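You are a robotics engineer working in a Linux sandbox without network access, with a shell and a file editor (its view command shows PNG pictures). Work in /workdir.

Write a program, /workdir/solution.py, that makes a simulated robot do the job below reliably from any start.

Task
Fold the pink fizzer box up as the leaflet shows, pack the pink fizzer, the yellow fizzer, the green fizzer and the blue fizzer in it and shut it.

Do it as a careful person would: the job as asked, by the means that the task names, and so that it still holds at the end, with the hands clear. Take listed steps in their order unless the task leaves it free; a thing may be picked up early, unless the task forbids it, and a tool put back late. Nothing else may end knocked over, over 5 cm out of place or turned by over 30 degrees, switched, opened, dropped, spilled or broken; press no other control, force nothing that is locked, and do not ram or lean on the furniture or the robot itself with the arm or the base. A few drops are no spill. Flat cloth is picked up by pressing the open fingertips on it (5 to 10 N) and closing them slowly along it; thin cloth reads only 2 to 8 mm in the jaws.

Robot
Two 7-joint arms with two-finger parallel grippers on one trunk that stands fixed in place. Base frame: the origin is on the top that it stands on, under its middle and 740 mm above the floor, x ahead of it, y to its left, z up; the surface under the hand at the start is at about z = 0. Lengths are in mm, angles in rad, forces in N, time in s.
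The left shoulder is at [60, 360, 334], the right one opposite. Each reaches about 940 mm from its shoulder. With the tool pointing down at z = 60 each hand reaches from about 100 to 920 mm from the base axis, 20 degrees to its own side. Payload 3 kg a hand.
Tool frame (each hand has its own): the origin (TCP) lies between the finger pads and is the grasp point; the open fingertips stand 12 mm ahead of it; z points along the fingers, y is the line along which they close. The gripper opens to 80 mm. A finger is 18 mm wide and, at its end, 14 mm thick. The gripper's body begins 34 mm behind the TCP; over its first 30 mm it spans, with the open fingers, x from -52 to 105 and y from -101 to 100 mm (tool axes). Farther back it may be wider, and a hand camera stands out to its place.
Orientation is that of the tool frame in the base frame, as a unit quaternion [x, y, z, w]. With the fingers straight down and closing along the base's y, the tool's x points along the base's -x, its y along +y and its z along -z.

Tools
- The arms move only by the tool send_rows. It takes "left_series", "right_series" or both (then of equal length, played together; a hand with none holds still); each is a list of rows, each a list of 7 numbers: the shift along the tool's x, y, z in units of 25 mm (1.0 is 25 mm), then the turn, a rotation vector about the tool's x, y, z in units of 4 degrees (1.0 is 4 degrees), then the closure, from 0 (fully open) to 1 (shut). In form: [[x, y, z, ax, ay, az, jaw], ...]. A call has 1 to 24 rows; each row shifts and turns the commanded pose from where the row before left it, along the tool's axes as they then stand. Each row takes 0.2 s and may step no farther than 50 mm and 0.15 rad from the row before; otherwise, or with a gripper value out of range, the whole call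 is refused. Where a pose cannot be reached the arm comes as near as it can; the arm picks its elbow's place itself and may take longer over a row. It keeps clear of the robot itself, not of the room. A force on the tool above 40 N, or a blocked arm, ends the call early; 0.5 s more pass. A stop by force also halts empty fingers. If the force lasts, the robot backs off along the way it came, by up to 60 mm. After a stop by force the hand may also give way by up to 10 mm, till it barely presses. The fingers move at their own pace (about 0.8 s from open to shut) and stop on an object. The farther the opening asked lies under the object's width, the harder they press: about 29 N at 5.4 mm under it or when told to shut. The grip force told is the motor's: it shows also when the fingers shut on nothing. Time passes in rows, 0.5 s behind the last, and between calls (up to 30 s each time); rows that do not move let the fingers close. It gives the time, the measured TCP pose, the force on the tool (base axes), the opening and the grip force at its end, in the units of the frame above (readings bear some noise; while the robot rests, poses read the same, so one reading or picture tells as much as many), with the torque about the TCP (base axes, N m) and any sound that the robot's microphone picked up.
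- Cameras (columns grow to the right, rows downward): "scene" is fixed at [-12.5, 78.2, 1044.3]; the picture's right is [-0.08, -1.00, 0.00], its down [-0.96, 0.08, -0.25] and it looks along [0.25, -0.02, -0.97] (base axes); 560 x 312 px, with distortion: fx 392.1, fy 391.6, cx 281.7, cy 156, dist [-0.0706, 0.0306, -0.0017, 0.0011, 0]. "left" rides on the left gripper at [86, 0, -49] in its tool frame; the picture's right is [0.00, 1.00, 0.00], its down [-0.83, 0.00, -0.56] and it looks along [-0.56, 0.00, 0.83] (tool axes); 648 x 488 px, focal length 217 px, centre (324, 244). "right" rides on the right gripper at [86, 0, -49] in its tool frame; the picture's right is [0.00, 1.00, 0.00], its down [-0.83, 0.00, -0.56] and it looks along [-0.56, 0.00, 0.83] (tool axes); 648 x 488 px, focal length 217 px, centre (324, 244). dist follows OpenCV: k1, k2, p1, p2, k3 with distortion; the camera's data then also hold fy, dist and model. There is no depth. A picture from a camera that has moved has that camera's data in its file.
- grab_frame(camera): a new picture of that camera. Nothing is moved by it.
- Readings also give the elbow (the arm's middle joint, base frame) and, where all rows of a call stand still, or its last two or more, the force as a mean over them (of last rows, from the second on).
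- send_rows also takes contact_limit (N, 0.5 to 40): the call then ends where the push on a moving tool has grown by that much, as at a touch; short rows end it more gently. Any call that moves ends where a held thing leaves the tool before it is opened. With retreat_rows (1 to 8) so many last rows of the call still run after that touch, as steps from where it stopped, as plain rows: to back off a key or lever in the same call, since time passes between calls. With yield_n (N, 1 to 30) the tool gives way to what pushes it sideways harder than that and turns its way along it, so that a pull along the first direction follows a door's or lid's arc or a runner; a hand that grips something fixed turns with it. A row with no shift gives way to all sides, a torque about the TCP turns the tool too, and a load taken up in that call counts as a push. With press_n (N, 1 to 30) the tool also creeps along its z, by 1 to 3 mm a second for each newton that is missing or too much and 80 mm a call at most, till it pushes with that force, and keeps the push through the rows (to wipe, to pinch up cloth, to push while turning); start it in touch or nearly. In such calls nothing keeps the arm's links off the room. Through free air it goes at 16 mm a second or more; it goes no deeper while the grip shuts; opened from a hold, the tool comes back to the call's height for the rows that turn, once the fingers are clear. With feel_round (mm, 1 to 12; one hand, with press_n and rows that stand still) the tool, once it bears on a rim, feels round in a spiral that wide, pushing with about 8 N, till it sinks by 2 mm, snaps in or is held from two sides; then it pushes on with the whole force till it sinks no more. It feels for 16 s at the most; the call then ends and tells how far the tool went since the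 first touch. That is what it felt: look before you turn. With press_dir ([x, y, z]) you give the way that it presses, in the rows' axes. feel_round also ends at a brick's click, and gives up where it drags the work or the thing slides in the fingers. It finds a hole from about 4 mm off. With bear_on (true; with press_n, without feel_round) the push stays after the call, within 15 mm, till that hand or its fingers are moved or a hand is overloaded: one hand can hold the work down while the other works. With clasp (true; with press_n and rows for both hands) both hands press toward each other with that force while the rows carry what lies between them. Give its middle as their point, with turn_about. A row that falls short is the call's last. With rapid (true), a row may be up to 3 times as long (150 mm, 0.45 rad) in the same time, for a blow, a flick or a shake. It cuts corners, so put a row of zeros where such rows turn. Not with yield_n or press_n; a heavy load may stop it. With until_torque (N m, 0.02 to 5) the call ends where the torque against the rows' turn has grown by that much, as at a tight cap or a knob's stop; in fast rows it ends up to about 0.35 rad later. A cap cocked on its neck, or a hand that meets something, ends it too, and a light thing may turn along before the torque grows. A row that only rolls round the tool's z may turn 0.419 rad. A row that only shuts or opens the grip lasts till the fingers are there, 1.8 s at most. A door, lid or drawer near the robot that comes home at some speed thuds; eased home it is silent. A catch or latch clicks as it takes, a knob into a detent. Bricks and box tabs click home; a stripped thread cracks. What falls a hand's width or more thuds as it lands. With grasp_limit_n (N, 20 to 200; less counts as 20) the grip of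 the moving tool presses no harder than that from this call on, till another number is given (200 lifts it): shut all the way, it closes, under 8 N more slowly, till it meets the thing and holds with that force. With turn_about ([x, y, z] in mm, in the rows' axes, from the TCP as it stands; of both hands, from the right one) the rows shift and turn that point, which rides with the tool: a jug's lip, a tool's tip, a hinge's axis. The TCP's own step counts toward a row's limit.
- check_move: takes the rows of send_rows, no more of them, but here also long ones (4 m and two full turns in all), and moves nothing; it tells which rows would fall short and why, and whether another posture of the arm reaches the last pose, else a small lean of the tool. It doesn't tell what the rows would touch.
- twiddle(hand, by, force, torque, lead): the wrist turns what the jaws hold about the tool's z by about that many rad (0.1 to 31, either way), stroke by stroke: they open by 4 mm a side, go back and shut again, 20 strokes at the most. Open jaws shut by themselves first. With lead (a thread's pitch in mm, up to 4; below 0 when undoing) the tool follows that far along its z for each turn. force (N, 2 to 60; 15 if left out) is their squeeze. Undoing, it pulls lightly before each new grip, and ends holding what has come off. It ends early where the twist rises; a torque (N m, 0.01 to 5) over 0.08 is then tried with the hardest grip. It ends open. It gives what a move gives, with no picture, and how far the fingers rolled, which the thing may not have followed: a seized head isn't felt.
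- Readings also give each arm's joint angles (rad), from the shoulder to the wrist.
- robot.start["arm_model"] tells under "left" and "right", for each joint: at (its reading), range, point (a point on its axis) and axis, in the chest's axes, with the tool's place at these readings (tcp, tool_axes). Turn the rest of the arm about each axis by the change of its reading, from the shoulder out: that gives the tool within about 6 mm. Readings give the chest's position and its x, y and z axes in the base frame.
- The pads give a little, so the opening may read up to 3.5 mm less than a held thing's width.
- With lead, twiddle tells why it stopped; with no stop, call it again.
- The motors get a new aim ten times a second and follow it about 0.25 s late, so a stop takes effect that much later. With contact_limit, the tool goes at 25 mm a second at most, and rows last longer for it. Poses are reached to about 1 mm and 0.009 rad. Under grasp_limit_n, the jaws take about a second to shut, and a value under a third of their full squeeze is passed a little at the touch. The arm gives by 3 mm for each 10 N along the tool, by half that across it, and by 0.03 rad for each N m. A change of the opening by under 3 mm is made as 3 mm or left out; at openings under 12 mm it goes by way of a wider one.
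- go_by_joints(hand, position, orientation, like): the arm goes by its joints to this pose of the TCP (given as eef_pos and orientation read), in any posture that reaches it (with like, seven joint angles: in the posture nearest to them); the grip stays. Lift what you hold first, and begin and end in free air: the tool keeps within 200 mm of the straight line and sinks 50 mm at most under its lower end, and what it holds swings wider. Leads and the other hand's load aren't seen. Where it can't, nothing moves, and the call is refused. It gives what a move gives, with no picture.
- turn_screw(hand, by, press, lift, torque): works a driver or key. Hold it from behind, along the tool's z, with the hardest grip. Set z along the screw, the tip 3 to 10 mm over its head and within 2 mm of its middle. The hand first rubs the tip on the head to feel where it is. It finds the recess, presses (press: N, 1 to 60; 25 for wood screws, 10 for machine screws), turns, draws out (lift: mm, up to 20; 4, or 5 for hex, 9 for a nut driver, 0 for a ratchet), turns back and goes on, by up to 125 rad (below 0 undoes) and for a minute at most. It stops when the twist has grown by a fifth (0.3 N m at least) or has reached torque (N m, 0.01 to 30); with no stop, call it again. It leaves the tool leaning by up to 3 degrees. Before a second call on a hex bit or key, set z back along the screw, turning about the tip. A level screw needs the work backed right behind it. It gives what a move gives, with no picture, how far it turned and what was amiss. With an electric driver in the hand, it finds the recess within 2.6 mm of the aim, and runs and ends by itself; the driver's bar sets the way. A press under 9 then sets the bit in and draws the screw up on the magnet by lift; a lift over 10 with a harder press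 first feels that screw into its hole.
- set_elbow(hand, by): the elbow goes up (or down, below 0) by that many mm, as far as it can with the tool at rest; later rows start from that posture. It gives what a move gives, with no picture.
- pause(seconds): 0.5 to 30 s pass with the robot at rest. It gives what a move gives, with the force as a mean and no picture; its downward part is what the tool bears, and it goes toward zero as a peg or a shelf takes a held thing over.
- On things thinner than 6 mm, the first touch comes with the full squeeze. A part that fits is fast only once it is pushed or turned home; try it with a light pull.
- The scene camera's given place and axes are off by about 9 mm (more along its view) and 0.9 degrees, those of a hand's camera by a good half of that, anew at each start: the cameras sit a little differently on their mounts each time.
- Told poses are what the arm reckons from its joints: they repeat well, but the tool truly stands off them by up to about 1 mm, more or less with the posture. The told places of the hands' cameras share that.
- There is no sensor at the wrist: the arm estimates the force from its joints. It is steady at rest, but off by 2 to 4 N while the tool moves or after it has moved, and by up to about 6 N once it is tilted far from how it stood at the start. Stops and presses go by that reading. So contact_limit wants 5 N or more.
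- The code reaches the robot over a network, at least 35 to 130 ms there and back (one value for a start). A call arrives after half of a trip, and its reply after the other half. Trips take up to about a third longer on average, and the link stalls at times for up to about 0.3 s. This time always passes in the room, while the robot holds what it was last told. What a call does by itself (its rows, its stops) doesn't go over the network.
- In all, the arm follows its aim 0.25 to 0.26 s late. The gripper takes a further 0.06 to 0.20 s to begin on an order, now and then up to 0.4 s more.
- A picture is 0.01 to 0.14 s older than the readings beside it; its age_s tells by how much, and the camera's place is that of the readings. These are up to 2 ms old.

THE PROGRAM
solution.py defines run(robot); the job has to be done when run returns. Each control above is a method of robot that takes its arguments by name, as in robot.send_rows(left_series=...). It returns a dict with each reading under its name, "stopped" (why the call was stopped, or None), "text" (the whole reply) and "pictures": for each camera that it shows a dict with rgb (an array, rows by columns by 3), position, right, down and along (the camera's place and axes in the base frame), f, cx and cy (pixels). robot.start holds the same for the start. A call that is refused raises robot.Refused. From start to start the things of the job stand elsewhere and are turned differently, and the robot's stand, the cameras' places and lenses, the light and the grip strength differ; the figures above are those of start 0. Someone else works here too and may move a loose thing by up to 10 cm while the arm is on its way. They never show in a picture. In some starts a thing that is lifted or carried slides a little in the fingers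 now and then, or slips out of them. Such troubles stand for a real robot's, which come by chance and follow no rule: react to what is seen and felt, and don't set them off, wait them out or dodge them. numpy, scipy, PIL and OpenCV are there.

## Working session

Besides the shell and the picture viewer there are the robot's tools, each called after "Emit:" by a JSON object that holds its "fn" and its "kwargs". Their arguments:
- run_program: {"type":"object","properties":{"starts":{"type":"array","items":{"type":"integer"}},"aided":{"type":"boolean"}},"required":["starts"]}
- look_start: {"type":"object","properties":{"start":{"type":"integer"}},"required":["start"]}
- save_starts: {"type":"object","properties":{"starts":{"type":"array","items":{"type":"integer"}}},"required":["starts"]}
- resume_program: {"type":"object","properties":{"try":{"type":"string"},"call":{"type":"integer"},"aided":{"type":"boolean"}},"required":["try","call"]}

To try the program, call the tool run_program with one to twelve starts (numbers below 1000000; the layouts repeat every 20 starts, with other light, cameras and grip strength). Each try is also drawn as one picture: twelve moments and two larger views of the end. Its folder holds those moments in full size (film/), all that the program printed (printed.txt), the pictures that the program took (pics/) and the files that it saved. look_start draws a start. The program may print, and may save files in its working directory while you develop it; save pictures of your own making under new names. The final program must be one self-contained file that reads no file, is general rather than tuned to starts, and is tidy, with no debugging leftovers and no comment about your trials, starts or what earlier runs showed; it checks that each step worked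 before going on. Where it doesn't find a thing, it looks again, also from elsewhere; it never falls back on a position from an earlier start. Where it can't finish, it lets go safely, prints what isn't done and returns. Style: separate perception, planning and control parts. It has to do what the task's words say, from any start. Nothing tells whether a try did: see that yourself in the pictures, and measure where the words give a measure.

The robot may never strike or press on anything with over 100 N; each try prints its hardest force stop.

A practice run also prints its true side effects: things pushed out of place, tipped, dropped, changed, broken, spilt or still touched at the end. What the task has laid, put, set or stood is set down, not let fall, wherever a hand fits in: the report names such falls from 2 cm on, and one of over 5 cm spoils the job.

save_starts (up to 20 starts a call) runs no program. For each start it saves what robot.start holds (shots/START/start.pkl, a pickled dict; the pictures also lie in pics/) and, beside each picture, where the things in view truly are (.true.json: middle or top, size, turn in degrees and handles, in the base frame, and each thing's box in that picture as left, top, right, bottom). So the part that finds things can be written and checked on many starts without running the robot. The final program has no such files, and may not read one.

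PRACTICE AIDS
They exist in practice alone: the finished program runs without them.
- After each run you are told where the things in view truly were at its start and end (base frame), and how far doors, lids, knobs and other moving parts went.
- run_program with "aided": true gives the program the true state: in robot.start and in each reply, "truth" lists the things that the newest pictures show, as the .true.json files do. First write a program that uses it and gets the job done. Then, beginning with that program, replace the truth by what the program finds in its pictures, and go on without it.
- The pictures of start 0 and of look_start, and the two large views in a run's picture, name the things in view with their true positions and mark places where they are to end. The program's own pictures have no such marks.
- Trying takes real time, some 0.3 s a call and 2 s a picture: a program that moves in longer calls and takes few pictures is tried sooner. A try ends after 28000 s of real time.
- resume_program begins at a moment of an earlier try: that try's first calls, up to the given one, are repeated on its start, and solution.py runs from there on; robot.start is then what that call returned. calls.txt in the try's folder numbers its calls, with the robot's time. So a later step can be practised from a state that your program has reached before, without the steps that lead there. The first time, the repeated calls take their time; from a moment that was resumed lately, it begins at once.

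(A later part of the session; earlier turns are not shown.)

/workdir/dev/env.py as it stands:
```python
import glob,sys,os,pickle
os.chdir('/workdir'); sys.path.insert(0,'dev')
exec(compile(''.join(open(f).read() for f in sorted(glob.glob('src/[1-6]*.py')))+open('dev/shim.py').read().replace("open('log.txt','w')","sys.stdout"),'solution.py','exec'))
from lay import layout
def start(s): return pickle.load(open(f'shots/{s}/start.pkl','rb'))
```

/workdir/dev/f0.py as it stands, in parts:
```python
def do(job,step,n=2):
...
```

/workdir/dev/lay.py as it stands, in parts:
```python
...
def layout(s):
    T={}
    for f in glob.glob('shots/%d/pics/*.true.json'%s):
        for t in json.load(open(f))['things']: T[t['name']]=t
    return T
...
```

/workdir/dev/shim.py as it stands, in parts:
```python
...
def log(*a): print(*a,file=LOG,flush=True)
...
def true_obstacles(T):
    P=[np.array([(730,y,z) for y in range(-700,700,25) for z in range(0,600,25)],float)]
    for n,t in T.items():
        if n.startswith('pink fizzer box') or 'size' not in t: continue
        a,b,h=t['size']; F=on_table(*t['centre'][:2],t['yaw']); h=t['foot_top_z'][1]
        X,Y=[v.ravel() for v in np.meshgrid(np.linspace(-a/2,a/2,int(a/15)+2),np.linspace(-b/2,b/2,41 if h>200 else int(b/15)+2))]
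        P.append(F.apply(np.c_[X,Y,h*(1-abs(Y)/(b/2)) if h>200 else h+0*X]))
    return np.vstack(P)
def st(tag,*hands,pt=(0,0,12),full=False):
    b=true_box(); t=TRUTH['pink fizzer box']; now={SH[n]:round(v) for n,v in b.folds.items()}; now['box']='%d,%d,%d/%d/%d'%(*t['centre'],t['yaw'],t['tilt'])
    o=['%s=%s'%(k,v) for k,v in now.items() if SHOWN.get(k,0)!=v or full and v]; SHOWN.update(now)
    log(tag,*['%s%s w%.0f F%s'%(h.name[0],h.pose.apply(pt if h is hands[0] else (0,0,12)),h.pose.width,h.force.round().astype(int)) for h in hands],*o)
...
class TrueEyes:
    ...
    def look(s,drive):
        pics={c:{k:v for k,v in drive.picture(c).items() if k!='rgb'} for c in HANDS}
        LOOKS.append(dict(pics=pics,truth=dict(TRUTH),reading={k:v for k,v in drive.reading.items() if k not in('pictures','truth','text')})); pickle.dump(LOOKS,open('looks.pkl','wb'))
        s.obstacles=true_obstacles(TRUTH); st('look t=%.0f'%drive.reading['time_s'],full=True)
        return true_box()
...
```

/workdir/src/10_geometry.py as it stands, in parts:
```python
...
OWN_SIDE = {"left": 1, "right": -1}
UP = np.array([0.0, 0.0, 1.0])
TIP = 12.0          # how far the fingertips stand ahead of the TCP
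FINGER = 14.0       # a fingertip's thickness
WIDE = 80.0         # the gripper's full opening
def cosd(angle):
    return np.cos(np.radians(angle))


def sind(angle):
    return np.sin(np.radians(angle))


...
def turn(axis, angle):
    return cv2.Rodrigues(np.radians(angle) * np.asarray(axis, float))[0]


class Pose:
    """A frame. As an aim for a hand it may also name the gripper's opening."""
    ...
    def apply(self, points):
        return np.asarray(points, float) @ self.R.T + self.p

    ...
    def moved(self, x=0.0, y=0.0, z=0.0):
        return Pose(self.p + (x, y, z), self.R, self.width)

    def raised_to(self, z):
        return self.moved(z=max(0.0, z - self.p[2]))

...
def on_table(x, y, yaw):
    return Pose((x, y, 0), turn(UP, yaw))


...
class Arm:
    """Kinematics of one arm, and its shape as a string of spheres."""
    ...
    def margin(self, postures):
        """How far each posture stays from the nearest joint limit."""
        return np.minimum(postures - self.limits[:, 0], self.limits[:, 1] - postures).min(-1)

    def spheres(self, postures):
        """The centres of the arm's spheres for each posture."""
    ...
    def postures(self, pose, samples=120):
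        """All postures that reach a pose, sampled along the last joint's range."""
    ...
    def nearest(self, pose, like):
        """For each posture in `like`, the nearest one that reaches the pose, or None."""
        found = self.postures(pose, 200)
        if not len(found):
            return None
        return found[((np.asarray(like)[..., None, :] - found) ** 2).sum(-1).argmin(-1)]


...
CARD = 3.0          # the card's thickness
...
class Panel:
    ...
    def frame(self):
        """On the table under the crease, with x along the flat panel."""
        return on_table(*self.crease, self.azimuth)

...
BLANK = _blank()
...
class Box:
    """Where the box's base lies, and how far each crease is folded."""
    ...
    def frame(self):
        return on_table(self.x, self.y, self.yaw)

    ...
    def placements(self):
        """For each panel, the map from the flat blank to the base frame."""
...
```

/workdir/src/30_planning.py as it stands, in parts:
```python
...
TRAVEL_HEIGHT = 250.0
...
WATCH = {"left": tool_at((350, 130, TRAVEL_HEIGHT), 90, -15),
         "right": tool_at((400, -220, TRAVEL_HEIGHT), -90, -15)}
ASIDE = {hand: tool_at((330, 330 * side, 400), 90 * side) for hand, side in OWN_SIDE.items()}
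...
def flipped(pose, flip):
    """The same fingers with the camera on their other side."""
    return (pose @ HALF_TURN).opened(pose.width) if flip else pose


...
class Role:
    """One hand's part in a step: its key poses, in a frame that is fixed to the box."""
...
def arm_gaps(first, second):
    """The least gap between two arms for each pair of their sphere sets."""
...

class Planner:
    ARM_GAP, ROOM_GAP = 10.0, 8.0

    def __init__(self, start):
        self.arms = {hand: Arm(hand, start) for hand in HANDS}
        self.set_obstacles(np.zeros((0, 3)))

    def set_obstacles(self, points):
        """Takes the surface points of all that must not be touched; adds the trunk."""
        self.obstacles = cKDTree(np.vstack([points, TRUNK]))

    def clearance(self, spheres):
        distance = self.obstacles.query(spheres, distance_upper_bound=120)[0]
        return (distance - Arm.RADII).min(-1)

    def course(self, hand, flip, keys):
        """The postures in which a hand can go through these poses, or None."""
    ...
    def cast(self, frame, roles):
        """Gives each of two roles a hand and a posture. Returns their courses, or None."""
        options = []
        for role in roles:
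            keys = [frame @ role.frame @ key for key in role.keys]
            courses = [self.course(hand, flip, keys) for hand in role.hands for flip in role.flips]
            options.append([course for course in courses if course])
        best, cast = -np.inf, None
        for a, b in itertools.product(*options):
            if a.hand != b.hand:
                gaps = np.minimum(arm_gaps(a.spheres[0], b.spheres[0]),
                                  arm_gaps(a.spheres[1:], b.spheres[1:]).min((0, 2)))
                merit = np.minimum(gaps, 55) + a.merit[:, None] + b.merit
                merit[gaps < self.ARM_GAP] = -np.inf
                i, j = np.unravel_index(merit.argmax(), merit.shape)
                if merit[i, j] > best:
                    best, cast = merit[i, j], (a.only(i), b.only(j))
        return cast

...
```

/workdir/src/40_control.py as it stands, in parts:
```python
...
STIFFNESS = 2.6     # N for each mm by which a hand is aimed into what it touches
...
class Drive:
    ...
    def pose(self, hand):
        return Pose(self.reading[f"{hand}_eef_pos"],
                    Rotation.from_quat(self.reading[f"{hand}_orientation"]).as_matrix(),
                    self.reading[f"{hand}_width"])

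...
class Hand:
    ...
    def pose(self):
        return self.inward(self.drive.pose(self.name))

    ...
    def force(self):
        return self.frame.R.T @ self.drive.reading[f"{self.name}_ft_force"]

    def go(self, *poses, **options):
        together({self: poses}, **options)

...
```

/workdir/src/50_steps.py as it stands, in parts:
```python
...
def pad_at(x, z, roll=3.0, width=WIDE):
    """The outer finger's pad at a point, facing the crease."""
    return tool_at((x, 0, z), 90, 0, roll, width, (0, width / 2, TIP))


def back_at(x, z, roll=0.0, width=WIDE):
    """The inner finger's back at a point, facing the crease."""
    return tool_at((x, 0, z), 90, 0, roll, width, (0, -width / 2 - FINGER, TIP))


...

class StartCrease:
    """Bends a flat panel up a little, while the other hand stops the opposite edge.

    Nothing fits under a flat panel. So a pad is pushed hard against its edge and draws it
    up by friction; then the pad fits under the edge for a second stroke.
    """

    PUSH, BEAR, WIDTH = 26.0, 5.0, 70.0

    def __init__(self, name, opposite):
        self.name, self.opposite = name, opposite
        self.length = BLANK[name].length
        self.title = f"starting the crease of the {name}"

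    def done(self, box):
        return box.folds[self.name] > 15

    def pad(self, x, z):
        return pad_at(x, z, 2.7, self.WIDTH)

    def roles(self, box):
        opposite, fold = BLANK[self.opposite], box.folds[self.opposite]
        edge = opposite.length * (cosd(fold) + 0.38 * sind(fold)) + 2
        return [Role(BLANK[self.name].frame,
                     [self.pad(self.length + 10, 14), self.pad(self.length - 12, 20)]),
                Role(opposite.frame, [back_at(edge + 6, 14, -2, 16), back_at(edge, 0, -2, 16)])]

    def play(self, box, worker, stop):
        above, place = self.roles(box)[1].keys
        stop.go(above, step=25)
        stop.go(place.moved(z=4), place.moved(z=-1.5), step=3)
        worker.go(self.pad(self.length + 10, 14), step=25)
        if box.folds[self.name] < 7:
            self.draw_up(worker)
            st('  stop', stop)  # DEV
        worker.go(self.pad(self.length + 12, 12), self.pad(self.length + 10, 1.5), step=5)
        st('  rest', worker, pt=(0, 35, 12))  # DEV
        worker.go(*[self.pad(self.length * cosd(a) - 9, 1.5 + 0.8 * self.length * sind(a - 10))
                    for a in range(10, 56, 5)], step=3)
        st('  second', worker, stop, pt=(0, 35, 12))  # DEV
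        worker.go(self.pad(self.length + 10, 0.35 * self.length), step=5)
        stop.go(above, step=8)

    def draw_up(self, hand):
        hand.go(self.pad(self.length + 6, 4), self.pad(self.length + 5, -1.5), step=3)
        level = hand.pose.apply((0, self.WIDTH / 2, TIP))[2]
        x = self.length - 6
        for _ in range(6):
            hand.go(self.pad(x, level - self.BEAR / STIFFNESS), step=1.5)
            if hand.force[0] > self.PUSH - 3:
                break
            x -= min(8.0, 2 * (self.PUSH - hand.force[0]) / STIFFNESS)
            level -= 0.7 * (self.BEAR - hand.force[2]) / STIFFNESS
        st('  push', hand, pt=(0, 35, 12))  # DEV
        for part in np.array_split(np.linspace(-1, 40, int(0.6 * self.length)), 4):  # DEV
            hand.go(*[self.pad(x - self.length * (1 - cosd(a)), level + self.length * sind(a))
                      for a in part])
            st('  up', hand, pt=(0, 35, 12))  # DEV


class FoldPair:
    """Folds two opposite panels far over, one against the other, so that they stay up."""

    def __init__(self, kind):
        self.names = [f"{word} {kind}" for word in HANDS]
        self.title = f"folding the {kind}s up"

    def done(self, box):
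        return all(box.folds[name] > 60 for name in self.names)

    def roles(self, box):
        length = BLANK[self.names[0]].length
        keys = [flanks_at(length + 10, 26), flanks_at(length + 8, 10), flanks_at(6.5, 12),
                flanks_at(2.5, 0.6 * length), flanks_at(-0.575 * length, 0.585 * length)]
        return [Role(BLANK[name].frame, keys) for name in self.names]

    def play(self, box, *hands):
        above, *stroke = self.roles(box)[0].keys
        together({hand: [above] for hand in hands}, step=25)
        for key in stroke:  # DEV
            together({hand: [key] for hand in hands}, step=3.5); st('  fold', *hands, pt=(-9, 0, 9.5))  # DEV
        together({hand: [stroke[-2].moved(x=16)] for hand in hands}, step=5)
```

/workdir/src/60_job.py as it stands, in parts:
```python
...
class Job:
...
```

Emit:
{"fn": "resume_program", "kwargs": {"try": "048_start13", "call": 4, "aided": true}}

```text
start 13: the program ran to its end; ended at 98 s after 53 calls; force stops 0; side effects: none; picture: runs/050_start13/film.png
truly, at the start (base frame, mm): pink fizzer box middle [327.0, -59.0, 2.0], turned 171.0 degrees; pink fizzer middle [332.0, 333.0, 13.0], turned 94.0 degrees; pink fizzer box inside top [327.0, -61.0, 3.0], turned 171.0 degrees; yellow fizzer middle [327.0, 409.0, 13.0], turned 94.0 degrees; green fizzer middle [256.0, 328.0, 13.0], turned 94.0 degrees; blue fizzer middle [251.0, 404.0, 13.0], turned 94.0 degrees; fizzer box leaflet middle [599.0, 249.0, 133.0], turned -88.0 degrees; pink fizzer box left front ear middle [443.0, 22.0, 2.0], turned to -0.0 degrees (shut 90.0, open 0.0); pink fizzer box left side middle [429.0, -75.0, 2.0], turned to 0.0 degrees (shut 90.0, open 0.0); pink fizzer box inner wall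 middle [349.0, 84.0, 2.0], turned to 0.0 degrees (shut 90.0, open 0.0); pink fizzer box wall top middle [345.0, 60.0, 2.0], turned to -0.0 degrees (shut 90.0, open 0.0); pink fizzer box front wall middle [341.0, 35.0, 2.0], turned to -0.0 degrees (shut 90.0, open 0.0); fizzer tray middle [292.0, 368.0, 6.0], turned 94.0 degrees; pink fizzer box left back ear middle [414.0, -169.0, 2.0], turned to 0.0 degrees (shut 90.0, open 0.0); pink fizzer box right front ear middle [240.0, 53.0, 2.0], turned to -0.0 degrees (shut 90.0, open 0.0); pink fizzer box back wall middle [312.0, -154.0, 2.0], turned to -0.0 degrees (shut 90.0, open 0.0)
truly, at the end (base frame, mm): pink fizzer box middle [344.0, -66.0, 2.0], turned 172.0 degrees; pink fizzer middle [332.0, 333.0, 13.0], turned 94.0 degrees; pink fizzer box inside top [344.0, -67.0, 3.0], turned 172.0 degrees; green fizzer middle [256.0, 328.0, 13.0], turned 94.0 degrees; pink fizzer box left lid wing middle [409.0, -266.0, 2.0], turned to 0.8 degrees (shut 90.0, open 0.0); pink fizzer box left back ear middle [432.0, -175.0, 2.0], turned to 0.5 degrees (shut 90.0, open 0.0); pink fizzer box inner wall middle [365.0, 78.0, 2.0], turned to -0.0 degrees (shut 90.0, open 0.0); pink fizzer box wall top middle [361.0, 54.0, 2.0], turned to -0.0 degrees (shut 90.0, open 0.0); pink fizzer box back wall middle [330.0, -161.0, 2.0], turned to 0.0 degrees (shut 90.0, open 0.0); pink fizzer box lid middle [317.0, -250.0, 2.0], turned to 0.0 degrees (shut 90.0, open 0.0); pink fizzer box front wall middle [358.0, 29.0, 2.0], turned to 0.0 degrees (shut 90.0, open 0.0); pink fizzer box right front ear middle [256.0, 46.0, 2.0], turned to -0.0 degrees (shut 90.0, open 0.0); pink fizzer box left side middle [446.0, -81.0, 2.0], turned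 to -0.0 degrees (shut 90.0, open 0.0); pink fizzer box lid flap middle [304.0, -335.0, 2.0], turned to 0.0 degrees (shut 90.0, open 0.0); pink fizzer box left front ear middle [460.0, 16.0, 2.0], turned to 0.7 degrees (shut 90.0, open 0.0); pink fizzer box right lid wing middle [224.0, -239.0, 2.0], turned to 0.0 degrees (shut 90.0, open 0.0)
truly, parts that move: pink fizzer box left front ear turns from 90 (shut) to 0 (open) degrees: -0 at the start, -0 to 0.8 on the way, 0.7 at the end; pink fizzer box left side turns from 90 (shut) to 0 (open) degrees: 0 at the start, -0.1 to 7.1 on the way, -0 at the end; pink fizzer box inner wall turns from 90 (shut) to 0 (open) degrees: 0 at the start, 0 to 0 on the way, -0 at the end; pink fizzer box wall top turns from 90 (shut) to 0 (open) degrees: -0 at the start, -0 to -0 on the way, -0 at the end; pink fizzer box front wall turns from 90 (shut) to 0 (open) degrees: -0 at the start, -0 to -0 on the way, 0 at the end; pink fizzer box left back ear turns from 90 (shut) to 0 (open) degrees: 0 at the start, 0 to 0.5 on the way, 0.5 at the end; pink fizzer box right front ear turns from 90 (shut) to 0 (open) degrees: -0 at the start, -0 to -0 on the way, -0 at the end; pink fizzer box back wall turns from 90 (shut) to 0 (open) degrees: -0 at the start, -0.2 to 2 on the way, 0 at the end
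```

```bash
cd /workdir; sh dev/lg
```

```text
look t=7 box=327,-59,2/171/0
== starting the crease of the right side
   cast [('left', True), ('right', True)]
   gap 52 l m0.42 room 55 r m0.68 room inf
  push l[28.7 -0.3  0.6] w73 F[24  1  6] box=339,-63,2/171/0
  up l[26.9 -1.3  6.7] w73 F[20  0 -2] box=341,-63,5/170/1
  up l[25.6 -0.8 14.4] w73 F[23  2  0] Ls=1 box=342,-63,8/170/3
  up l[23.7 -0.8 21.9] w74 F[25  0  1] Ls=3 box=343,-63,12/170/5
  up l[20.6 -1.2 28.2] w74 F[29  1  0] Ls=5 box=346,-64,14/170/7
  stop r[79.6 -2.8  1.6] w12 F[27  1 -3]
  rest l[53.7 -0.   1.8] w70 F[ 0  1 -1] Ls=1 box=331,-61,2/171/0
  second l[16.5  0.4 26.1] w70 F[-1  0  1] r[69.2 -0.9  1.3] w15 F[ 3 -1  4] Rs=1 box=331,-63,2/172/0
look t=52 Rs=1 Ls=1 box=329,-63,2/172/0
== starting the crease of the right side
   cast [('left', True), ('right', True)]
   gap 48 l m0.44 room 58 r m0.68 room inf
  push l[30.4  0.4  0.5] w72 F[23  0  9] box=340,-65,2/172/0
  up l[28.7 -0.4  4.8] w72 F[20  1  0] box=342,-65,4/171/1
  up l[27.4 -0.4 13.7] w73 F[21  0 -1] box=343,-65,8/171/3
  up l[21.7 -0.7 21.3] w72 F[16  2  0] bw=2 Ls=6 LFe=1 box=348,-66,10/171/6
  up l[19.6 -0.6 27.5] w72 F[18  1  0] Ls=7 box=350,-66,12/171/7
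  stop r[73.7  0.3  3.5] w14 F[10  0  8]
  rest l[53.5 -0.3  1.4] w70 F[1 1 0] bw=0 Ls=0 box=345,-66,2/172/0
  second l[16.2 -0.4 27. ] w70 F[-1  1 -2] r[69.6  0.8  3.4] w15 F[ 3 -2 11]
look t=97 Rs=1 LFe=1 Lw=1 box=344,-66,2/172/0
```

```bash
cd /workdir; python3 - <<'E'
p='src/50_steps.py'; s=open(p).read()
a=s.index('class StartCrease'); b=s.index('class FoldPair')
s=s[:a]+'''class StartCrease:
    """Bends a flat panel up a little, while the other hand stops the opposite edge.

    Nothing fits under a flat panel. So one pad is pushed hard against its edge and draws
    it up by friction, and the hand rolls about its other finger, which keeps the rest down.
    """

    PUSH, BEAR, ANGLE = 22.0, 5.0, 48.0

    def __init__(self, name, opposite):
        self.name, self.opposite = name, opposite
        self.length = BLANK[name].length
        self.title = f"starting the crease of the {name}"

    def done(self, box):
        return box.folds[self.name] > 15

    def pad(self, angle, reach=0.0, level=0.0):
        """The pad at the edge of the panel when that is bent by `angle`."""
        height = self.length * sind(angle)
        roll = np.degrees(np.arcsin((CARD - min(2.0, angle / 3) - height) / (WIDE + FINGER)))
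        return pad_at(self.length * cosd(angle) + reach, level + height, roll)

    def roles(self, box):
        opposite, fold = BLANK[self.opposite], box.folds[self.opposite]
        edge = opposite.length * (cosd(fold) + 0.38 * sind(fold)) + 2
        width = np.clip(2 * (272 - np.hypot(*np.subtract(opposite.crease, BLANK[self.name].crease))
                             - self.length - opposite.length), 10, WIDE)
        return [Role(BLANK[self.name].frame, [pad_at(self.length + 10, 14), self.pad(self.ANGLE)]),
                Role(opposite.frame, [back_at(edge + 6, 14, -1, width), back_at(edge, 0, -1, width)])]

    def play(self, box, worker, stop):
        above, place = self.roles(box)[1].keys
        stop.go(above, step=25)
        stop.go(place.moved(z=4), place.moved(z=-1.5), step=3)
        worker.go(pad_at(self.length + 10, 14), step=25)
        worker.go(pad_at(self.length + 6, 4), pad_at(self.length + 5, -1.5), step=3)
        level = worker.pose.apply((0, WIDE / 2, TIP))[2]
        reach = -6.0
        for _ in range(6):
            worker.go(pad_at(self.length + reach, level - self.BEAR / STIFFNESS), step=1.5)
            if worker.force[0] > self.PUSH - 3 or box.folds[self.name] > 5:
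                break
            reach -= min(8.0, 2 * (self.PUSH - worker.force[0]) / STIFFNESS)
            level -= 0.7 * (self.BEAR - worker.force[2]) / STIFFNESS
        st('  push', worker, stop, pt=(0, 40, 12))  # DEV
        for part in np.array_split(np.linspace(0, self.ANGLE, int(0.7 * self.length)), 5):  # DEV
            worker.go(*[self.pad(angle, reach, level) for angle in part])
            st('  up%d' % part[-1], worker, pt=(0, 40, 12))  # DEV
        st('  stop', stop)  # DEV
        worker.go(self.pad(self.ANGLE, 12), pad_at(self.length + 10, 0.6 * self.length), step=5)
        stop.go(above, step=8)


'''+s[b:]
open(p,'w').write(s)
E
sh dev/mk f1
```

```text
(no output)
```

Emit:
{"fn": "resume_program", "kwargs": {"try": "048_start13", "call": 4, "aided": true}}

```text
start 13: the program ran to its end; ended at 9 s after 9 calls; force stops 0; side effects: none; picture: runs/051_start13/film.png
truly, at the start (base frame, mm): pink fizzer box middle [327.0, -59.0, 2.0], turned 171.0 degrees; pink fizzer middle [332.0, 333.0, 13.0], turned 94.0 degrees; pink fizzer box inside top [327.0, -61.0, 3.0], turned 171.0 degrees; yellow fizzer middle [327.0, 409.0, 13.0], turned 94.0 degrees; green fizzer middle [256.0, 328.0, 13.0], turned 94.0 degrees; blue fizzer middle [251.0, 404.0, 13.0], turned 94.0 degrees; fizzer box leaflet middle [599.0, 249.0, 133.0], turned -88.0 degrees; pink fizzer box left front ear middle [443.0, 22.0, 2.0], turned to -0.0 degrees (shut 90.0, open 0.0); pink fizzer box left side middle [429.0, -75.0, 2.0], turned to 0.0 degrees (shut 90.0, open 0.0); pink fizzer box inner wall middle [349.0, 84.0, 2.0], turned to 0.0 degrees (shut 90.0, open 0.0); pink fizzer box wall top middle [345.0, 60.0, 2.0], turned to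 -0.0 degrees (shut 90.0, open 0.0); pink fizzer box front wall middle [341.0, 35.0, 2.0], turned to -0.0 degrees (shut 90.0, open 0.0); fizzer tray middle [292.0, 368.0, 6.0], turned 94.0 degrees; pink fizzer box left back ear middle [414.0, -169.0, 2.0], turned to 0.0 degrees (shut 90.0, open 0.0); pink fizzer box right front ear middle [240.0, 53.0, 2.0], turned to -0.0 degrees (shut 90.0, open 0.0); pink fizzer box back wall middle [312.0, -154.0, 2.0], turned to -0.0 degrees (shut 90.0, open 0.0)
truly, at the end (base frame, mm): pink fizzer box middle [327.0, -59.0, 2.0], turned 171.0 degrees; pink fizzer middle [332.0, 333.0, 13.0], turned 94.0 degrees; pink fizzer box inside top [327.0, -61.0, 3.0], turned 171.0 degrees; green fizzer middle [256.0, 328.0, 13.0], turned 94.0 degrees; pink fizzer box inner wall middle [349.0, 84.0, 2.0], turned to 0.0 degrees (shut 90.0, open 0.0); pink fizzer box left lid wing middle [390.0, -260.0, 2.0], turned to 0.0 degrees (shut 90.0, open 0.0); pink fizzer box left back ear middle [414.0, -169.0, 2.0], turned to 0.0 degrees (shut 90.0, open 0.0); pink fizzer box wall top middle [345.0, 60.0, 2.0], turned to -0.0 degrees (shut 90.0, open 0.0); pink fizzer box front wall middle [341.0, 35.0, 2.0], turned to -0.0 degrees (shut 90.0, open 0.0); pink fizzer box lid middle [299.0, -244.0, 2.0], turned to 0.0 degrees (shut 90.0, open 0.0); pink fizzer box back wall middle [312.0, -154.0, 2.0], turned to -0.0 degrees (shut 90.0, open 0.0); pink fizzer box right front ear middle [240.0, 53.0, 2.0], turned to -0.0 degrees (shut 90.0, open 0.0); pink fizzer box left front ear middle [443.0, 22.0, 2.0], turned to -0.0 degrees (shut 90.0, open 0.0); pink fizzer box left side middle [429.0, -75.0, 2.0], turned to 0.0 degrees (shut 90.0,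 open 0.0); pink fizzer box lid flap middle [286.0, -329.0, 2.0], turned to 0.0 degrees (shut 90.0, open 0.0); fizzer box leaflet middle [599.0, 249.0, 133.0], turned -88.0 degrees
truly, parts that move: pink fizzer box left front ear turns from 90 (shut) to 0 (open) degrees: -0 at the start, -0 to -0 on the way, -0 at the end; pink fizzer box left side turns from 90 (shut) to 0 (open) degrees: 0 at the start, 0 to 0 on the way, 0 at the end; pink fizzer box inner wall turns from 90 (shut) to 0 (open) degrees: 0 at the start, 0 to 0 on the way, 0 at the end; pink fizzer box wall top turns from 90 (shut) to 0 (open) degrees: -0 at the start, -0 to -0 on the way, -0 at the end; pink fizzer box front wall turns from 90 (shut) to 0 (open) degrees: -0 at the start, -0 to -0 on the way, -0 at the end; pink fizzer box left back ear turns from 90 (shut) to 0 (open) degrees: 0 at the start, 0 to 0 on the way, 0 at the end; pink fizzer box right front ear turns from 90 (shut) to 0 (open) degrees: -0 at the start, -0 to -0 on the way, -0 at the end; pink fizzer box back wall turns from 90 (shut) to 0 (open) degrees: -0 at the start, -0 to -0 on the way, -0 at the end
```

```bash
cd /workdir; sh dev/lg
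```

```text
look t=7 box=327,-59,2/171/0
== starting the crease of the right side
   TROUBLE the arms have no room for it
look t=8 box=327,-59,2/171/0
== starting the crease of the right side
   TROUBLE the arms have no room for it
look t=9 box=327,-59,2/171/0
```

```bash
cd /workdir; python3 - <<'E'
p='src/50_steps.py'; s=open(p).read()
a=s.index('    def pad(self, angle'); b=s.index('    def play(self, box, worker, stop)')
s=s[:a]+'''    def pad(self, angle, reach=0.0, level=0.0):
        """The pad at the edge of the panel when that is bent by `angle`."""
        rise = self.length * sind(angle) + min(2.0, angle / 3) - CARD
        roll = max(-6.0, -np.degrees(rise / (WIDE + FINGER)))
        return pad_at((self.length + reach) * cosd(angle),
                      level + (self.length + 0.35 * reach) * sind(angle) + min(2.0, angle / 6), roll)

    def roles(self, box):
        panel, opposite, fold = BLANK[self.name], BLANK[self.opposite], box.folds[self.opposite]
        edge = opposite.length * (cosd(fold) + 0.38 * sind(fold)) + 2
        span = np.linalg.norm(panel.frame.p - opposite.frame.p) + self.length + edge
        width = np.clip(2 * (267 - span), 16, WIDE)
        return [Role(panel.frame, [pad_at(self.length + 10, 14), self.pad(self.ANGLE)]),
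                Role(opposite.frame, [back_at(edge + 6, 14, -1, width), back_at(edge, 0, -1, width)])]

'''+s[b:]
open(p,'w').write(s)
E
cat >> dev/env.py <<'E'
def world(s):
    T=layout(s); P=Planner(start(s)); P.set_obstacles(true_obstacles(T)); t=T['pink fizzer box']
    return P,Box(*t['centre'][:2],t['yaw'])
def handgap(roles):
    out=[]
    C=np.array([c for _,c,_ in Arm.HAND]+[(0,0,-z) for z in(143,176,210,243)]); r=np.array([c[2] for c in Arm.HAND]+[46]*4)
    for f in itertools.product(*[ro.flips for ro in roles]):
        S=[np.array([flipped(ro.frame@k,x).apply(C) for k in ro.keys]) for ro,x in zip(roles,f)]
        out.append(int((np.linalg.norm(S[0][:,None,:,None]-S[1][None,:,None],axis=-1)-r[:,None]-r).min()))
    return out
def desc(c):
    if not c: return '--'
    return '%s%d%d/%d'%(c[0].hand[0],c[0].flip,c[1].flip,arm_gaps(c[0].spheres[1:],c[1].spheres[1:]).min())
E
cat > dev/t.py <<'E'
from env import *
steps=[StartCrease('right side','left side'),StartCrease('left side','right side'),FoldPair('side')]
P,b=world(13); print([handgap(s.roles(b)) for s in steps])
for s in range(20):
    P,b=world(s); t=time.time(); print(s,*[desc(P.cast(b.frame,x.roles(b))) for x in steps],'%.1f'%(time.time()-t),end=' | ')
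E
python3 dev/t.py
```

```text
[[11, 11, 11, 11], [11, 11, 11, 11], [56, 13, 13, -41]]
0 -- -- l10/17 0.2 | 1 r11/20 -- -- 0.1 | 2 -- -- r01/28 0.3 | 3 -- r11/17 -- 0.1 | 4 l11/26 -- r00/71 0.1 | 5 -- -- r01/16 0.1 | 6 -- -- -- 0.1 | 7 l11/26 r11/26 r00/71 0.1 | 8 -- r11/17 -- 0.1 | 9 l10/26 r11/26 -- 0.1 | 10 -- -- -- 0.2 | 11 -- -- -- 0.1 | 12 l11/15 -- -- 0.1 | 13 l11/13 -- r01/28 0.1 | 14 l11/26 r10/26 r00/71 0.3 | 15 -- -- -- 0.2 | 16 l11/26 r11/26 r01/28 0.1 | 17 l10/26 r00/26 -- 0.2 | 18 -- -- -- 0.1 | 19 -- -- -- 0.1 | 
```

```bash
cd /workdir; cat >> dev/env.py <<'E'
def why(P,hand,flip,keys):
    arm=P.arms[hand]; entry=keys[0]
    if entry.p[2]<TRAVEL_HEIGHT: entry=entry.raised_to(TRAVEL_HEIGHT).moved(y=25*OWN_SIDE[hand])
    c=P.course(hand,flip,keys)
    if c: return 'ok%d'%len(c.merit)
    poses=[flipped(p,flip) for p in [entry]+keys]; q=arm.postures(poses[0],90)
    if not len(q): return 'reach'
    q=q[(abs(q[:,0]-.8)<1.7)&(abs(q[:,2])<1.3)&(abs(q[:,4])<1.75)]
    if not len(q): return 'odd'
    def lim(q): return 'q%d'%(1+np.minimum(q-arm.limits[:,0],arm.limits[:,1]-q)[arm.margin(q).argmax()].argmin())
    if arm.margin(q).max()<.25: return lim(q)
    q=q[arm.margin(q)>.25]
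    for i,p in enumerate(poses):
        q=arm.nearest(p,q)
        if q is None: return 'reach%d'%i
        if arm.margin(q).max()<.1: return lim(q)+'@%d'%i
        q=q[arm.margin(q)>.1]; S=arm.spheres(q); c=P.clearance(S)
        if c.max()<8:
            S=S[c.argmax()]; d,j=P.obstacles.query(S); k=(d-Arm.RADII).argmin(); return 'room@%d:s%d%s'%(i,k,P.obstacles.data[j[k]].astype(int))
        q=q[c>8]
    return '?'
def explain(P,b,roles): return ' ; '.join(' '.join(why(P,h,f,[b.frame@r.frame@k for k in r.keys]) for h in r.hands for f in r.flips) for r in roles)
E
cat > dev/t.py <<'E'
from env import *
steps=[StartCrease('right side','left side'),StartCrease('left side','right side'),FoldPair('side')]
for s in (0,1,2,5,9,10,15,18):
    P,b=world(s)
    for i,x in enumerate(steps):
        if not P.cast(b.frame,x.roles(b)): print(s,i,explain(P,b,x.roles(b)))
E
python3 dev/t.py
```

```text
0 0 ok4 ok5 ok5 ok7 ; ok10 ok10 reach reach
0 1 ok6 ok6 reach reach ; ok5 ok6 ok9 ok4
1 1 ok2 ok2 q4 q4 ; room@1:s22[518 -16  92] room@1:s28[518 -16  92] room@1:s28[518 -16  92] room@1:s22[518 -16  92]
1 2 q7 ok6 reach reach ; room@1:s40[513 -16  79] room@1:s36[509 -31  66] room@1:s40[513 -16  79] room@1:s36[509 -31  66]
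2 0 ok4 ok4 q4 q4 ; ok11 ok9 ok6 ok9
2 1 ok7 ok6 ok4 ok6 ; ok5 ok4 q4 q4
5 0 ok6 ok6 q4 q4 ; ok7 ok10 ok7 ok7
5 1 ok5 ok7 ok7 ok6 ; ok10 ok10 reach reach
9 2 ok7 ok7 ok11 ok9 ; q4 q4 room@1:s9[-69 -12 345] room@1:s35[ 80 -23 105]
10 0 ok1 ok1 q4 q4 ; ok13 ok9 ok3 ok5
10 1 ok4 ok8 ok7 ok8 ; ok7 ok7 reach reach
10 2 room@2:s38[517 110  26] ok7 room@2:s38[517 110  26] ok12 ; odd ok8 reach reach
15 0 ok7 ok7 ok6 ok5 ; q4 q4 ok10 ok7
15 1 q4 q4 ok8 ok6 ; ok7 ok7 ok5 ok6
15 2 q4 q4 ok11 ok10 ; room@1:s8[-54  19 365] ok6 q4 q4
18 0 ok6 ok6 reach reach ; ok4 ok5 ok6 ok7
18 1 odd odd ok7 ok7 ; ok6 ok6 reach reach
18 2 ok5 ok5 ok1 ok1 ; q7 ok5 reach reach
```

```bash
cd /workdir; for d in $(grep -l -i "drag" runs/*/solution.py | xargs -n1 dirname); do echo $d; cat $d/log.txt $d/printed.txt 2>/dev/null | cut -c1-130 | head -14; done | head -80
```

```text
runs/015_start13
['', '', 'inside', '', '', 'lid', 'left lid wing', 'lid flap', 'back wall', '', 'left back ear', 'right lid wing', 'et', 'right ba
   ! stopped in row 6 (right hand): the force on the tool passed its limit at 40 N (the readings are from after the stop); the com
ABORT  l[-190.8 -204.8  288.3] F[-1.6  0.  -0.3] r[48.9 35.2  3.1] F[ 1.2 -0.5 -1.4] box[332.0, -52.0, 2.0]/174/0
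runs/016_start13
held  r[-0.4 31.2  3.2] F[1.2 0.8 7.7] box[327.0, -59.0, 2.0]/171/0
P6 step2 pn0 ok1 t5.2  r[ 0.4 76.4  3. ] F[ 2.1 -3.9  5. ] box[321.0, -94.0, 2.0]/172/0
err [ 0.2 -2.4 -0.6]
held  r[-0.  29.8  3.3] F[1.1 3.6 4.5] box[321.0, -94.0, 2.0]/172/0
P6 step4 pn0 ok1 t3.0  r[ -0.2 -14.1   3.1] F[1.1 3.5 5.7] box[326.0, -67.0, 2.0]/172/0
err [ 0.  -0.4  0.3]
held  r[ 0.2 29.9  3. ] F[ 1.6 -0.9  7. ] box[326.0, -67.0, 2.0]/172/0
P6 step8 pn0 ok1 t1.7  r[-0.1 74.5  3.3] F[-0.7 -3.9  3.5] box[323.0, -90.0, 2.0]/173/0
err [-0.5 -0.4 -0.4]
held  r[-0.7 29.9  3.2] F[ 3.3  2.  13.2] box[323.0, -90.0, 2.0]/173/0
   ! stopped in row 20 (right hand): the force on the tool passed its limit at 40 N (the readings are from after the stop); the co
P12 step2 pn0 ok0 t4.6  r[-0.6 -7.2  3.1] F[1.5 0.7 0.6] box[327.0, -55.0, 2.0]/173/0
err [ 0.5 -0.6 -0.4]
held  r[ 0.1 30.   3. ] F[ 3.3  2.6 11.6] box[328.0, -55.0, 2.0]/173/0
runs/017_start2
['', '', 'inside', '', '', '', 'right back ear', 'right lid wing', '', 'right side', 'et', 'left front ear', 'lid', 'back wall', '
dragged  l[-220.8 -159.2  287.6] F[-0.9 -1.4  1. ] r[-4.  29.2 97.7] F[ 0.3 -1.8 -1.1] box[324.0, -12.0, 2.0]/-127/0
hold  l[-70.3   0.5   5.1] F[-2.7 -6.5 28.6] r[171.  199.3 187.8] F[ 1.3 -1.9 -2.3] box[324.0, -12.0, 2.0]/-127/0
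   ! right hand out of reach, approached as far as the arm can: row 7 (row 7: the arm would meet the other arm; short by 22.0 mm a
ABORT  l[-70.3   0.6   5.1] F[-2.5 -6.  28.6] r[122.8  44.1 120.3] F[ 0.1 -1.3 -0.7] box[324.0, -13.0, 2.0]/-127/0
runs/018_start2
   q 1.15 0.46 -0.27 2.47 1.00 0.33 -2.27 | 0.99 -0.26 -0.27 3.02 -0.21 0.34 -1.36 gap 11 L4[ 0. 80.  0.] R7[  0. -78. -80.]
[166.0, 177.2, 583.0] [74.9, -377.1, 659.8]
time_s: 34.8
   q -0.10 0.61 0.66 2.49 -0.85 0.26 -0.91 | 0.99 -0.26 -0.27 3.02 -0.21 0.34 -1.36 gap 90 L5[-88.   0.  64.] R7[  0. -72. -60.]
x  l[-71.2   0.5   5.1] F[-1.5 -5.4 28.7] r[122.   43.5 120.5] F[ 0.1 -1.3 -0.7] box[324.0, -13.0, 2.0]/-127/0
[298.0, 334.0, 555.9] [74.9, -377.1, 659.8]
time_s: 36.7
   q -0.11 0.61 0.66 2.49 -0.85 0.26 -0.91 | 1.68 -0.46 -1.15 2.95 -0.92 0.52 -0.88 gap 90 L5[-88.   0.  64.] R7[  0. -72. -60.]
x  l[-71.2   0.6   5.1] F[-1.6 -5.  28.3] r[121.9  43.8 120.4] F[ 0.3 -1.  -0.6] box[324.0, -13.0, 2.0]/-127/0
[298.0, 334.0, 555.9] [146.9, -461.2, 631.9]
```

```bash
cd /workdir; cat >> dev/env.py <<'E'
def outline(b):
    pl=b.placements(); out=[]
    for n,p in BLANK.items():
        o=p.outline; o=np.vstack([np.linspace(a,c,4) for a,c in zip(o,np.roll(o,1,0))]); out.append(pl[n].apply(np.c_[o,np.full(len(o),1.5)]))
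    return np.vstack(out)
def free(P,b):
    o=outline(b); return min(P.obstacles.query(o)[0].min(),np.hypot(o[:,0]-60,abs(o[:,1])-360).min()-95)
def fmap(P,b,steps,fds,xs=range(480,239,-30),ys=range(90,-241,-30)):
    for x in xs:
        row=[]
        for fd in fds:
            o=''
            for y in ys:
                c=replace(b,x=x,y=y,yaw=fd+90)
                o+='.' if free(P,c)<12 else '%x'%sum(2**i for i,s in enumerate(steps) if P.cast(c.frame,s.roles(c)))
            row.append(o)
        print(x,*row)
E
cat > dev/t.py <<'E'
from env import *
steps=[StartCrease('right side','left side'),StartCrease('left side','right side'),FoldPair('side')]
P,b=world(int(sys.argv[1])); fmap(P,b,steps,(0,30,50,70,90,110,130,150,180))
E
(python3 dev/t.py 18 > w/1.txt & python3 dev/t.py 2 > w/2.txt; wait); cat w/1.txt; echo; cat w/2.txt
```

```text
480 .....0000001 .....2....77 ...........6 .........222 ......200000 ........0000 ...........7 ............ ............
450 ..0......137 ..........57 ..........66 ..........66 ..0.......00 ..00......44 ..........37 ............ ............
420 ..111133.33. ............ ..........77 ........7666 ....00006666 ..........44 .........027 .......00002 .......3.337
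390 .........7.. ............ ...03....... ..........77 ..........77 .........044 ........0227 ........0002 .........777
360 ............ ............ ......7..... .........757 .........777 .......22040 .......00065 .......00000 .........000
330 .......0.... ............ ............ ............ ....00236777 ....00026620 ......000001 .......00000 ........0000
300 ............ ............ ............ ....1....... ....00377777 ....22227666 ...000000011 .....4440000 ......0..0..
270 ...0........ ............ ............ ............ ...000...... ...002207764 ....00200050 .....440000. ............
240 ............ ............ ............ ............ ...00....... ....001377.. ...00226044. .....40000.. ...0........

480 ....00000015 .........777 .........766 ........2222 ...000222000 ..........00 ..........77 ............ ............
450 111110011337 .........757 ..........66 ....1....666 .0000.2.2000 .........444 .........277 ............ ............
420 ........337. .........7.. ........7777 ........7666 .........666 .........444 ......000067 ......000022 ........3377
390 ........77.. ............ .......7.... ......766677 ........4677 ........0444 ....00000267 .....0020002 ........7777
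360 ........0... ............ ............ ........3757 ........7777 .....0022440 ....00000065 ......001111 ........0000
330 .......0.... ............ ............ ............ 000002276777 ..0000226620 ....00000011 ......044000 ........0000
300 ............ ....1....... .4045....... ..211....... .00004777777 .00022267666 ..1000000011 ....44440000 ........00..
270 ...0........ ............ .400........ .201........ .00001...... ..0002257764 .11004600050 ....4440000. ........0...
240 ............ ............ ............ .000........ 10000....... .000001777.. 00000226044. ...4440000.. .......00...
```

```bash
cd /workdir; python3 - <<'E'
p='src/50_steps.py'; s=open(p).read()
a=s.index('class StartCrease')
s=s[:a]+'''class Shove:
    """Slides the flat blank along a way of poses, with one pad against a spot of its edge."""

    title = "shoving the blank to where the arms have room"

    def __init__(self, spot, way):
        self.stroke = [pose @ spot @ pad_at(0, 1.0) for pose in way]
        self.spot = spot

    def roles(self, box):
        return [Role(Pose(), [self.spot @ pad_at(8, 14), self.stroke[len(self.stroke) // 2],
                              self.stroke[-1]])]

    def play(self, box, hand):
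        hand.go(self.spot @ pad_at(8, 14), step=25)
        hand.go(self.spot @ pad_at(6, 1.0), step=3)
        hand.go(*self.stroke, step=7)
        st('  shoved', hand)  # DEV
        hand.go(self.stroke[-1] @ Pose((0, 5, -2)))


'''+s[a:]
open(p,'w').write(s)
p='src/30_planning.py'; s=open(p).read()
s=s.replace('''        best, cast = -np.inf, None
''','''        if len(roles) == 1:
            courses = [self.course(hand, False, [pose[hand]])
                       for hand in HANDS for pose in (WATCH, ASIDE)]
            options.append([course for course in courses if course])
        best, cast = -np.inf, None
''').replace('Gives each of two roles a hand and a posture. Returns their courses, or None.','Gives each role a hand and a posture. Returns the two hands\' courses, or None.')
s=s.replace('''class Planner:''','''def slide(spot, stride=12.0):
    """How the flat blank moves when a spot of its edge is pushed inward by a stride."""
    centre, gyration = np.array([0.0, 52.0, 0.0]), 150.0
    inward = -spot.R[:, 0]
    lever = np.cross(spot.p - centre, inward)[2]
    advance = stride / (1 + (lever / gyration) ** 2)
    spin = np.degrees(advance * lever / gyration**2)
    return Pose(centre + turn(UP, spin / 2) @ inward * advance, turn(UP, spin)) @ Pose(-centre)


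class Planner:''')
open(p,'w').write(s)
E
cat > dev/f1.py <<'E'
def shove(job,x,y,az,n):
    spot=on_table(x,y,az); way=list(itertools.accumulate([Pose()]+[slide(spot)]*n,lambda a,b:a@b)); s=Shove(spot,way); s.done=lambda b:False
    f=job.box.frame@way[-1]; do(job,s,1); log('   predicted',f.p,np.degrees(np.arctan2(f.R[1,0],f.R[0,0])))
def run(robot):
    job=Job(robot); job.look()
    shove(job,0,-167,-90,9); shove(job,112,215,0,3)
    for s in[StartCrease('right side','left side'),StartCrease('left side','right side'),FoldPair('side')]:
        if not do(job,s): break
E
sh dev/mk f1; python3 - <<'E'
import sys; sys.path.insert(0,'/workdir/dev')
from env import *
A=[cv2.moments(p.outline.astype(np.float32)) for p in BLANK.values()]; m=lambda k:sum(a[k] for a in A); print(m('m00'),m('m01')/m('m00'),np.sqrt((m('m20')+m('m02'))/m('m00')-(m('m01')/m('m00'))**2))
E
```

```text
99725.80047607422 54.73801136657359 140.2141148441361
```

Emit:
{"fn": "resume_program", "kwargs": {"try": "048_start13", "call": 4, "aided": true}}

```text
start 13: the program crashed; ended at 55 s after 32 calls; force stops 1, the hardest at 40 N; side effects: none; picture: runs/052_start13/film.png
truly, at the start (base frame, mm): pink fizzer box middle [327.0, -59.0, 2.0], turned 171.0 degrees; pink fizzer middle [332.0, 333.0, 13.0], turned 94.0 degrees; pink fizzer box inside top [327.0, -61.0, 3.0], turned 171.0 degrees; yellow fizzer middle [327.0, 409.0, 13.0], turned 94.0 degrees; green fizzer middle [256.0, 328.0, 13.0], turned 94.0 degrees; blue fizzer middle [251.0, 404.0, 13.0], turned 94.0 degrees; fizzer box leaflet middle [599.0, 249.0, 133.0], turned -88.0 degrees; pink fizzer box left front ear middle [443.0, 22.0, 2.0], turned to -0.0 degrees (shut 90.0, open 0.0); pink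 fizzer box left side middle [429.0, -75.0, 2.0], turned to 0.0 degrees (shut 90.0, open 0.0); pink fizzer box inner wall middle [349.0, 84.0, 2.0], turned to 0.0 degrees (shut 90.0, open 0.0); pink fizzer box wall top middle [345.0, 60.0, 2.0], turned to -0.0 degrees (shut 90.0, open 0.0); pink fizzer box front wall middle [341.0, 35.0, 2.0], turned to -0.0 degrees (shut 90.0, open 0.0); fizzer tray middle [292.0, 368.0, 6.0], turned 94.0 degrees; pink fizzer box left back ear middle [414.0, -169.0, 2.0], turned to 0.0 degrees (shut 90.0, open 0.0); pink fizzer box right front ear middle [240.0, 53.0, 2.0], turned to -0.0 degrees (shut 90.0, open 0.0); pink fizzer box back wall middle [312.0, -154.0, 2.0], turned to -0.0 degrees (shut 90.0, open 0.0)
truly, at the end (base frame, mm): pink fizzer box middle [315.0, -167.0, 2.0], turned 171.0 degrees; pink fizzer middle [332.0, 333.0, 13.0], turned 94.0 degrees; pink fizzer box inside top [314.0, -169.0, 3.0], turned 171.0 degrees; green fizzer middle [256.0, 328.0, 13.0], turned 94.0 degrees; blue fizzer middle [251.0, 404.0, 13.0], turned 94.0 degrees; pink fizzer box right side middle [213.0, -152.0, 2.0], turned to 0.0 degrees (shut 90.0, open 0.0); pink fizzer box left side middle [417.0, -183.0, 2.0], turned to 0.0 degrees (shut 90.0, open 0.0); pink fizzer box right back ear middle [199.0, -246.0, 2.0], turned to 0.1 degrees (shut 90.0, open 0.0); pink fizzer box right front ear middle [228.0, -55.0, 2.0], turned to 0.1 degrees (shut 90.0, open 0.0); pink fizzer box left front ear middle [431.0, -86.0, 2.0], turned to 0.0 degrees (shut 90.0, open 0.0); pink fizzer box left back ear middle [402.0, -277.0, 2.0], turned to 0.0 degrees (shut 90.0, open 0.0); pink fizzer box front wall middle [329.0, -73.0, 2.0], turned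 to 0.0 degrees (shut 90.0, open 0.0); pink fizzer box back wall middle [300.0, -262.0, 2.0], turned to 0.0 degrees (shut 90.0, open 0.0); pink fizzer box wall top middle [333.0, -48.0, 2.0], turned to -0.0 degrees (shut 90.0, open 0.0); pink fizzer box inner wall middle [337.0, -24.0, 2.0], turned to -0.0 degrees (shut 90.0, open 0.0); pink fizzer box right lid wing middle [194.0, -340.0, 2.0], turned to 0.0 degrees (shut 90.0, open 0.0)
truly, parts that move: pink fizzer box left front ear turns from 90 (shut) to 0 (open) degrees: -0 at the start, -0 to -0 on the way, 0 at the end; pink fizzer box left side turns from 90 (shut) to 0 (open) degrees: 0 at the start, 0 to 0.1 on the way, 0 at the end; pink fizzer box inner wall turns from 90 (shut) to 0 (open) degrees: 0 at the start, 0 to 0 on the way, -0 at the end; pink fizzer box wall top turns from 90 (shut) to 0 (open) degrees: -0 at the start, -0 to -0 on the way, -0 at the end; pink fizzer box front wall turns from 90 (shut) to 0 (open) degrees: -0 at the start, -0 to -0 on the way, 0 at the end; pink fizzer box left back ear turns from 90 (shut) to 0 (open) degrees: 0 at the start, 0 to 0 on the way, 0 at the end; pink fizzer box right front ear turns from 90 (shut) to 0 (open) degrees: -0 at the start, -0 to 0.1 on the way, 0.1 at the end; pink fizzer box back wall turns from 90 (shut) to 0 (open) degrees: -0 at the start, -0 to -0 on the way, 0 at the end
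Traceback (most recent call last):
  File "solution.py", line 789, in run
    if not do(job,s): break
           ~~^^^^^^^
  File "solution.py", line 780, in do
    job.look()
    ~~~~~~~~^^
  File "solution.py", line 707, in look
    self.rise()
    ~~~~~~~~~^^
  File "solution.py", line 704, in rise
    self.drive.move({hand: [aim.raised_to(TRAVEL_HEIGHT)] for hand, aim in aims.items()})
    ~~~~~~~~~~~~~~~^^^^^^^^^^^^^^^^^^^^^^^^^^^^^^^^^^^^^^^^^^^^^^^^^^^^^^^^^^^^^^^^^^^^^^
  File "solution.py", line 491, in move
    self._call(self.robot.send_rows, **options,
    ~~~~~~~~~~^^^^^^^^^^^^^^^^^^^^^^^^^^^^^^^^^
  File "solution.py", line 751, in call
    try: _call(s,control,**kw)
         ~~~~~^^^^^^^^^^^^^^^^
  File "solution.py", line 513, in _call
    raise Halted(reason)
<run_path>.Halted: out of reach
```

```bash
cd /workdir; sh dev/lg
```

```text
look t=7 box=327,-59,2/171/0
== shoving the blank to where the arms have room
   cast [('left', True)]
   gap 328 l m0.32 room inf r m0.39 room inf
  shoved l[  0.3 -18.3   3.5] w80 F[ 0  1 -2] box=310,-165,2/171/0
look t=28 box=310,-165,2/171/0
   predicted [ 310.1 -165.7    0. ] 171.0
== shoving the blank to where the arms have room
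   TROUBLE no clear way for the arms
look t=29 box=310,-165,2/171/0
   predicted [ 320.2 -166.     0. ] 177.85181345009613
== starting the crease of the right side
   cast [('left', True), ('right', True)]
   gap 59 l m0.77 room inf r m0.48 room inf
  push l[30.9  0.3  0.5] w80 F[20 -1  6] r[80.9 -0.2  0.7] w28 F[15  0  0] box=322,-168,2/171/0
  up8 l[29.5  0.3  7.6] w80 F[19  0  4] Rs=10 box=323,-168,2/171/0
  up18 l[28.5 -0.3 12.5] w80 F[19  1  2] Rs=15 box=323,-167,2/171/0
   HALT stopped in row 3 (left hand): the force on the tool passed its limit at 40 N (the readings
   TROUBLE stopped in row 3 (left hand): the force 
   HALT out of reach
   ! left hand out of reach, approached as far as the arm can: row 5 (row 5: the arm would meet
   ! right hand out of reach, approached as far as the arm can: row 5 (row 5: the arm would mee
```

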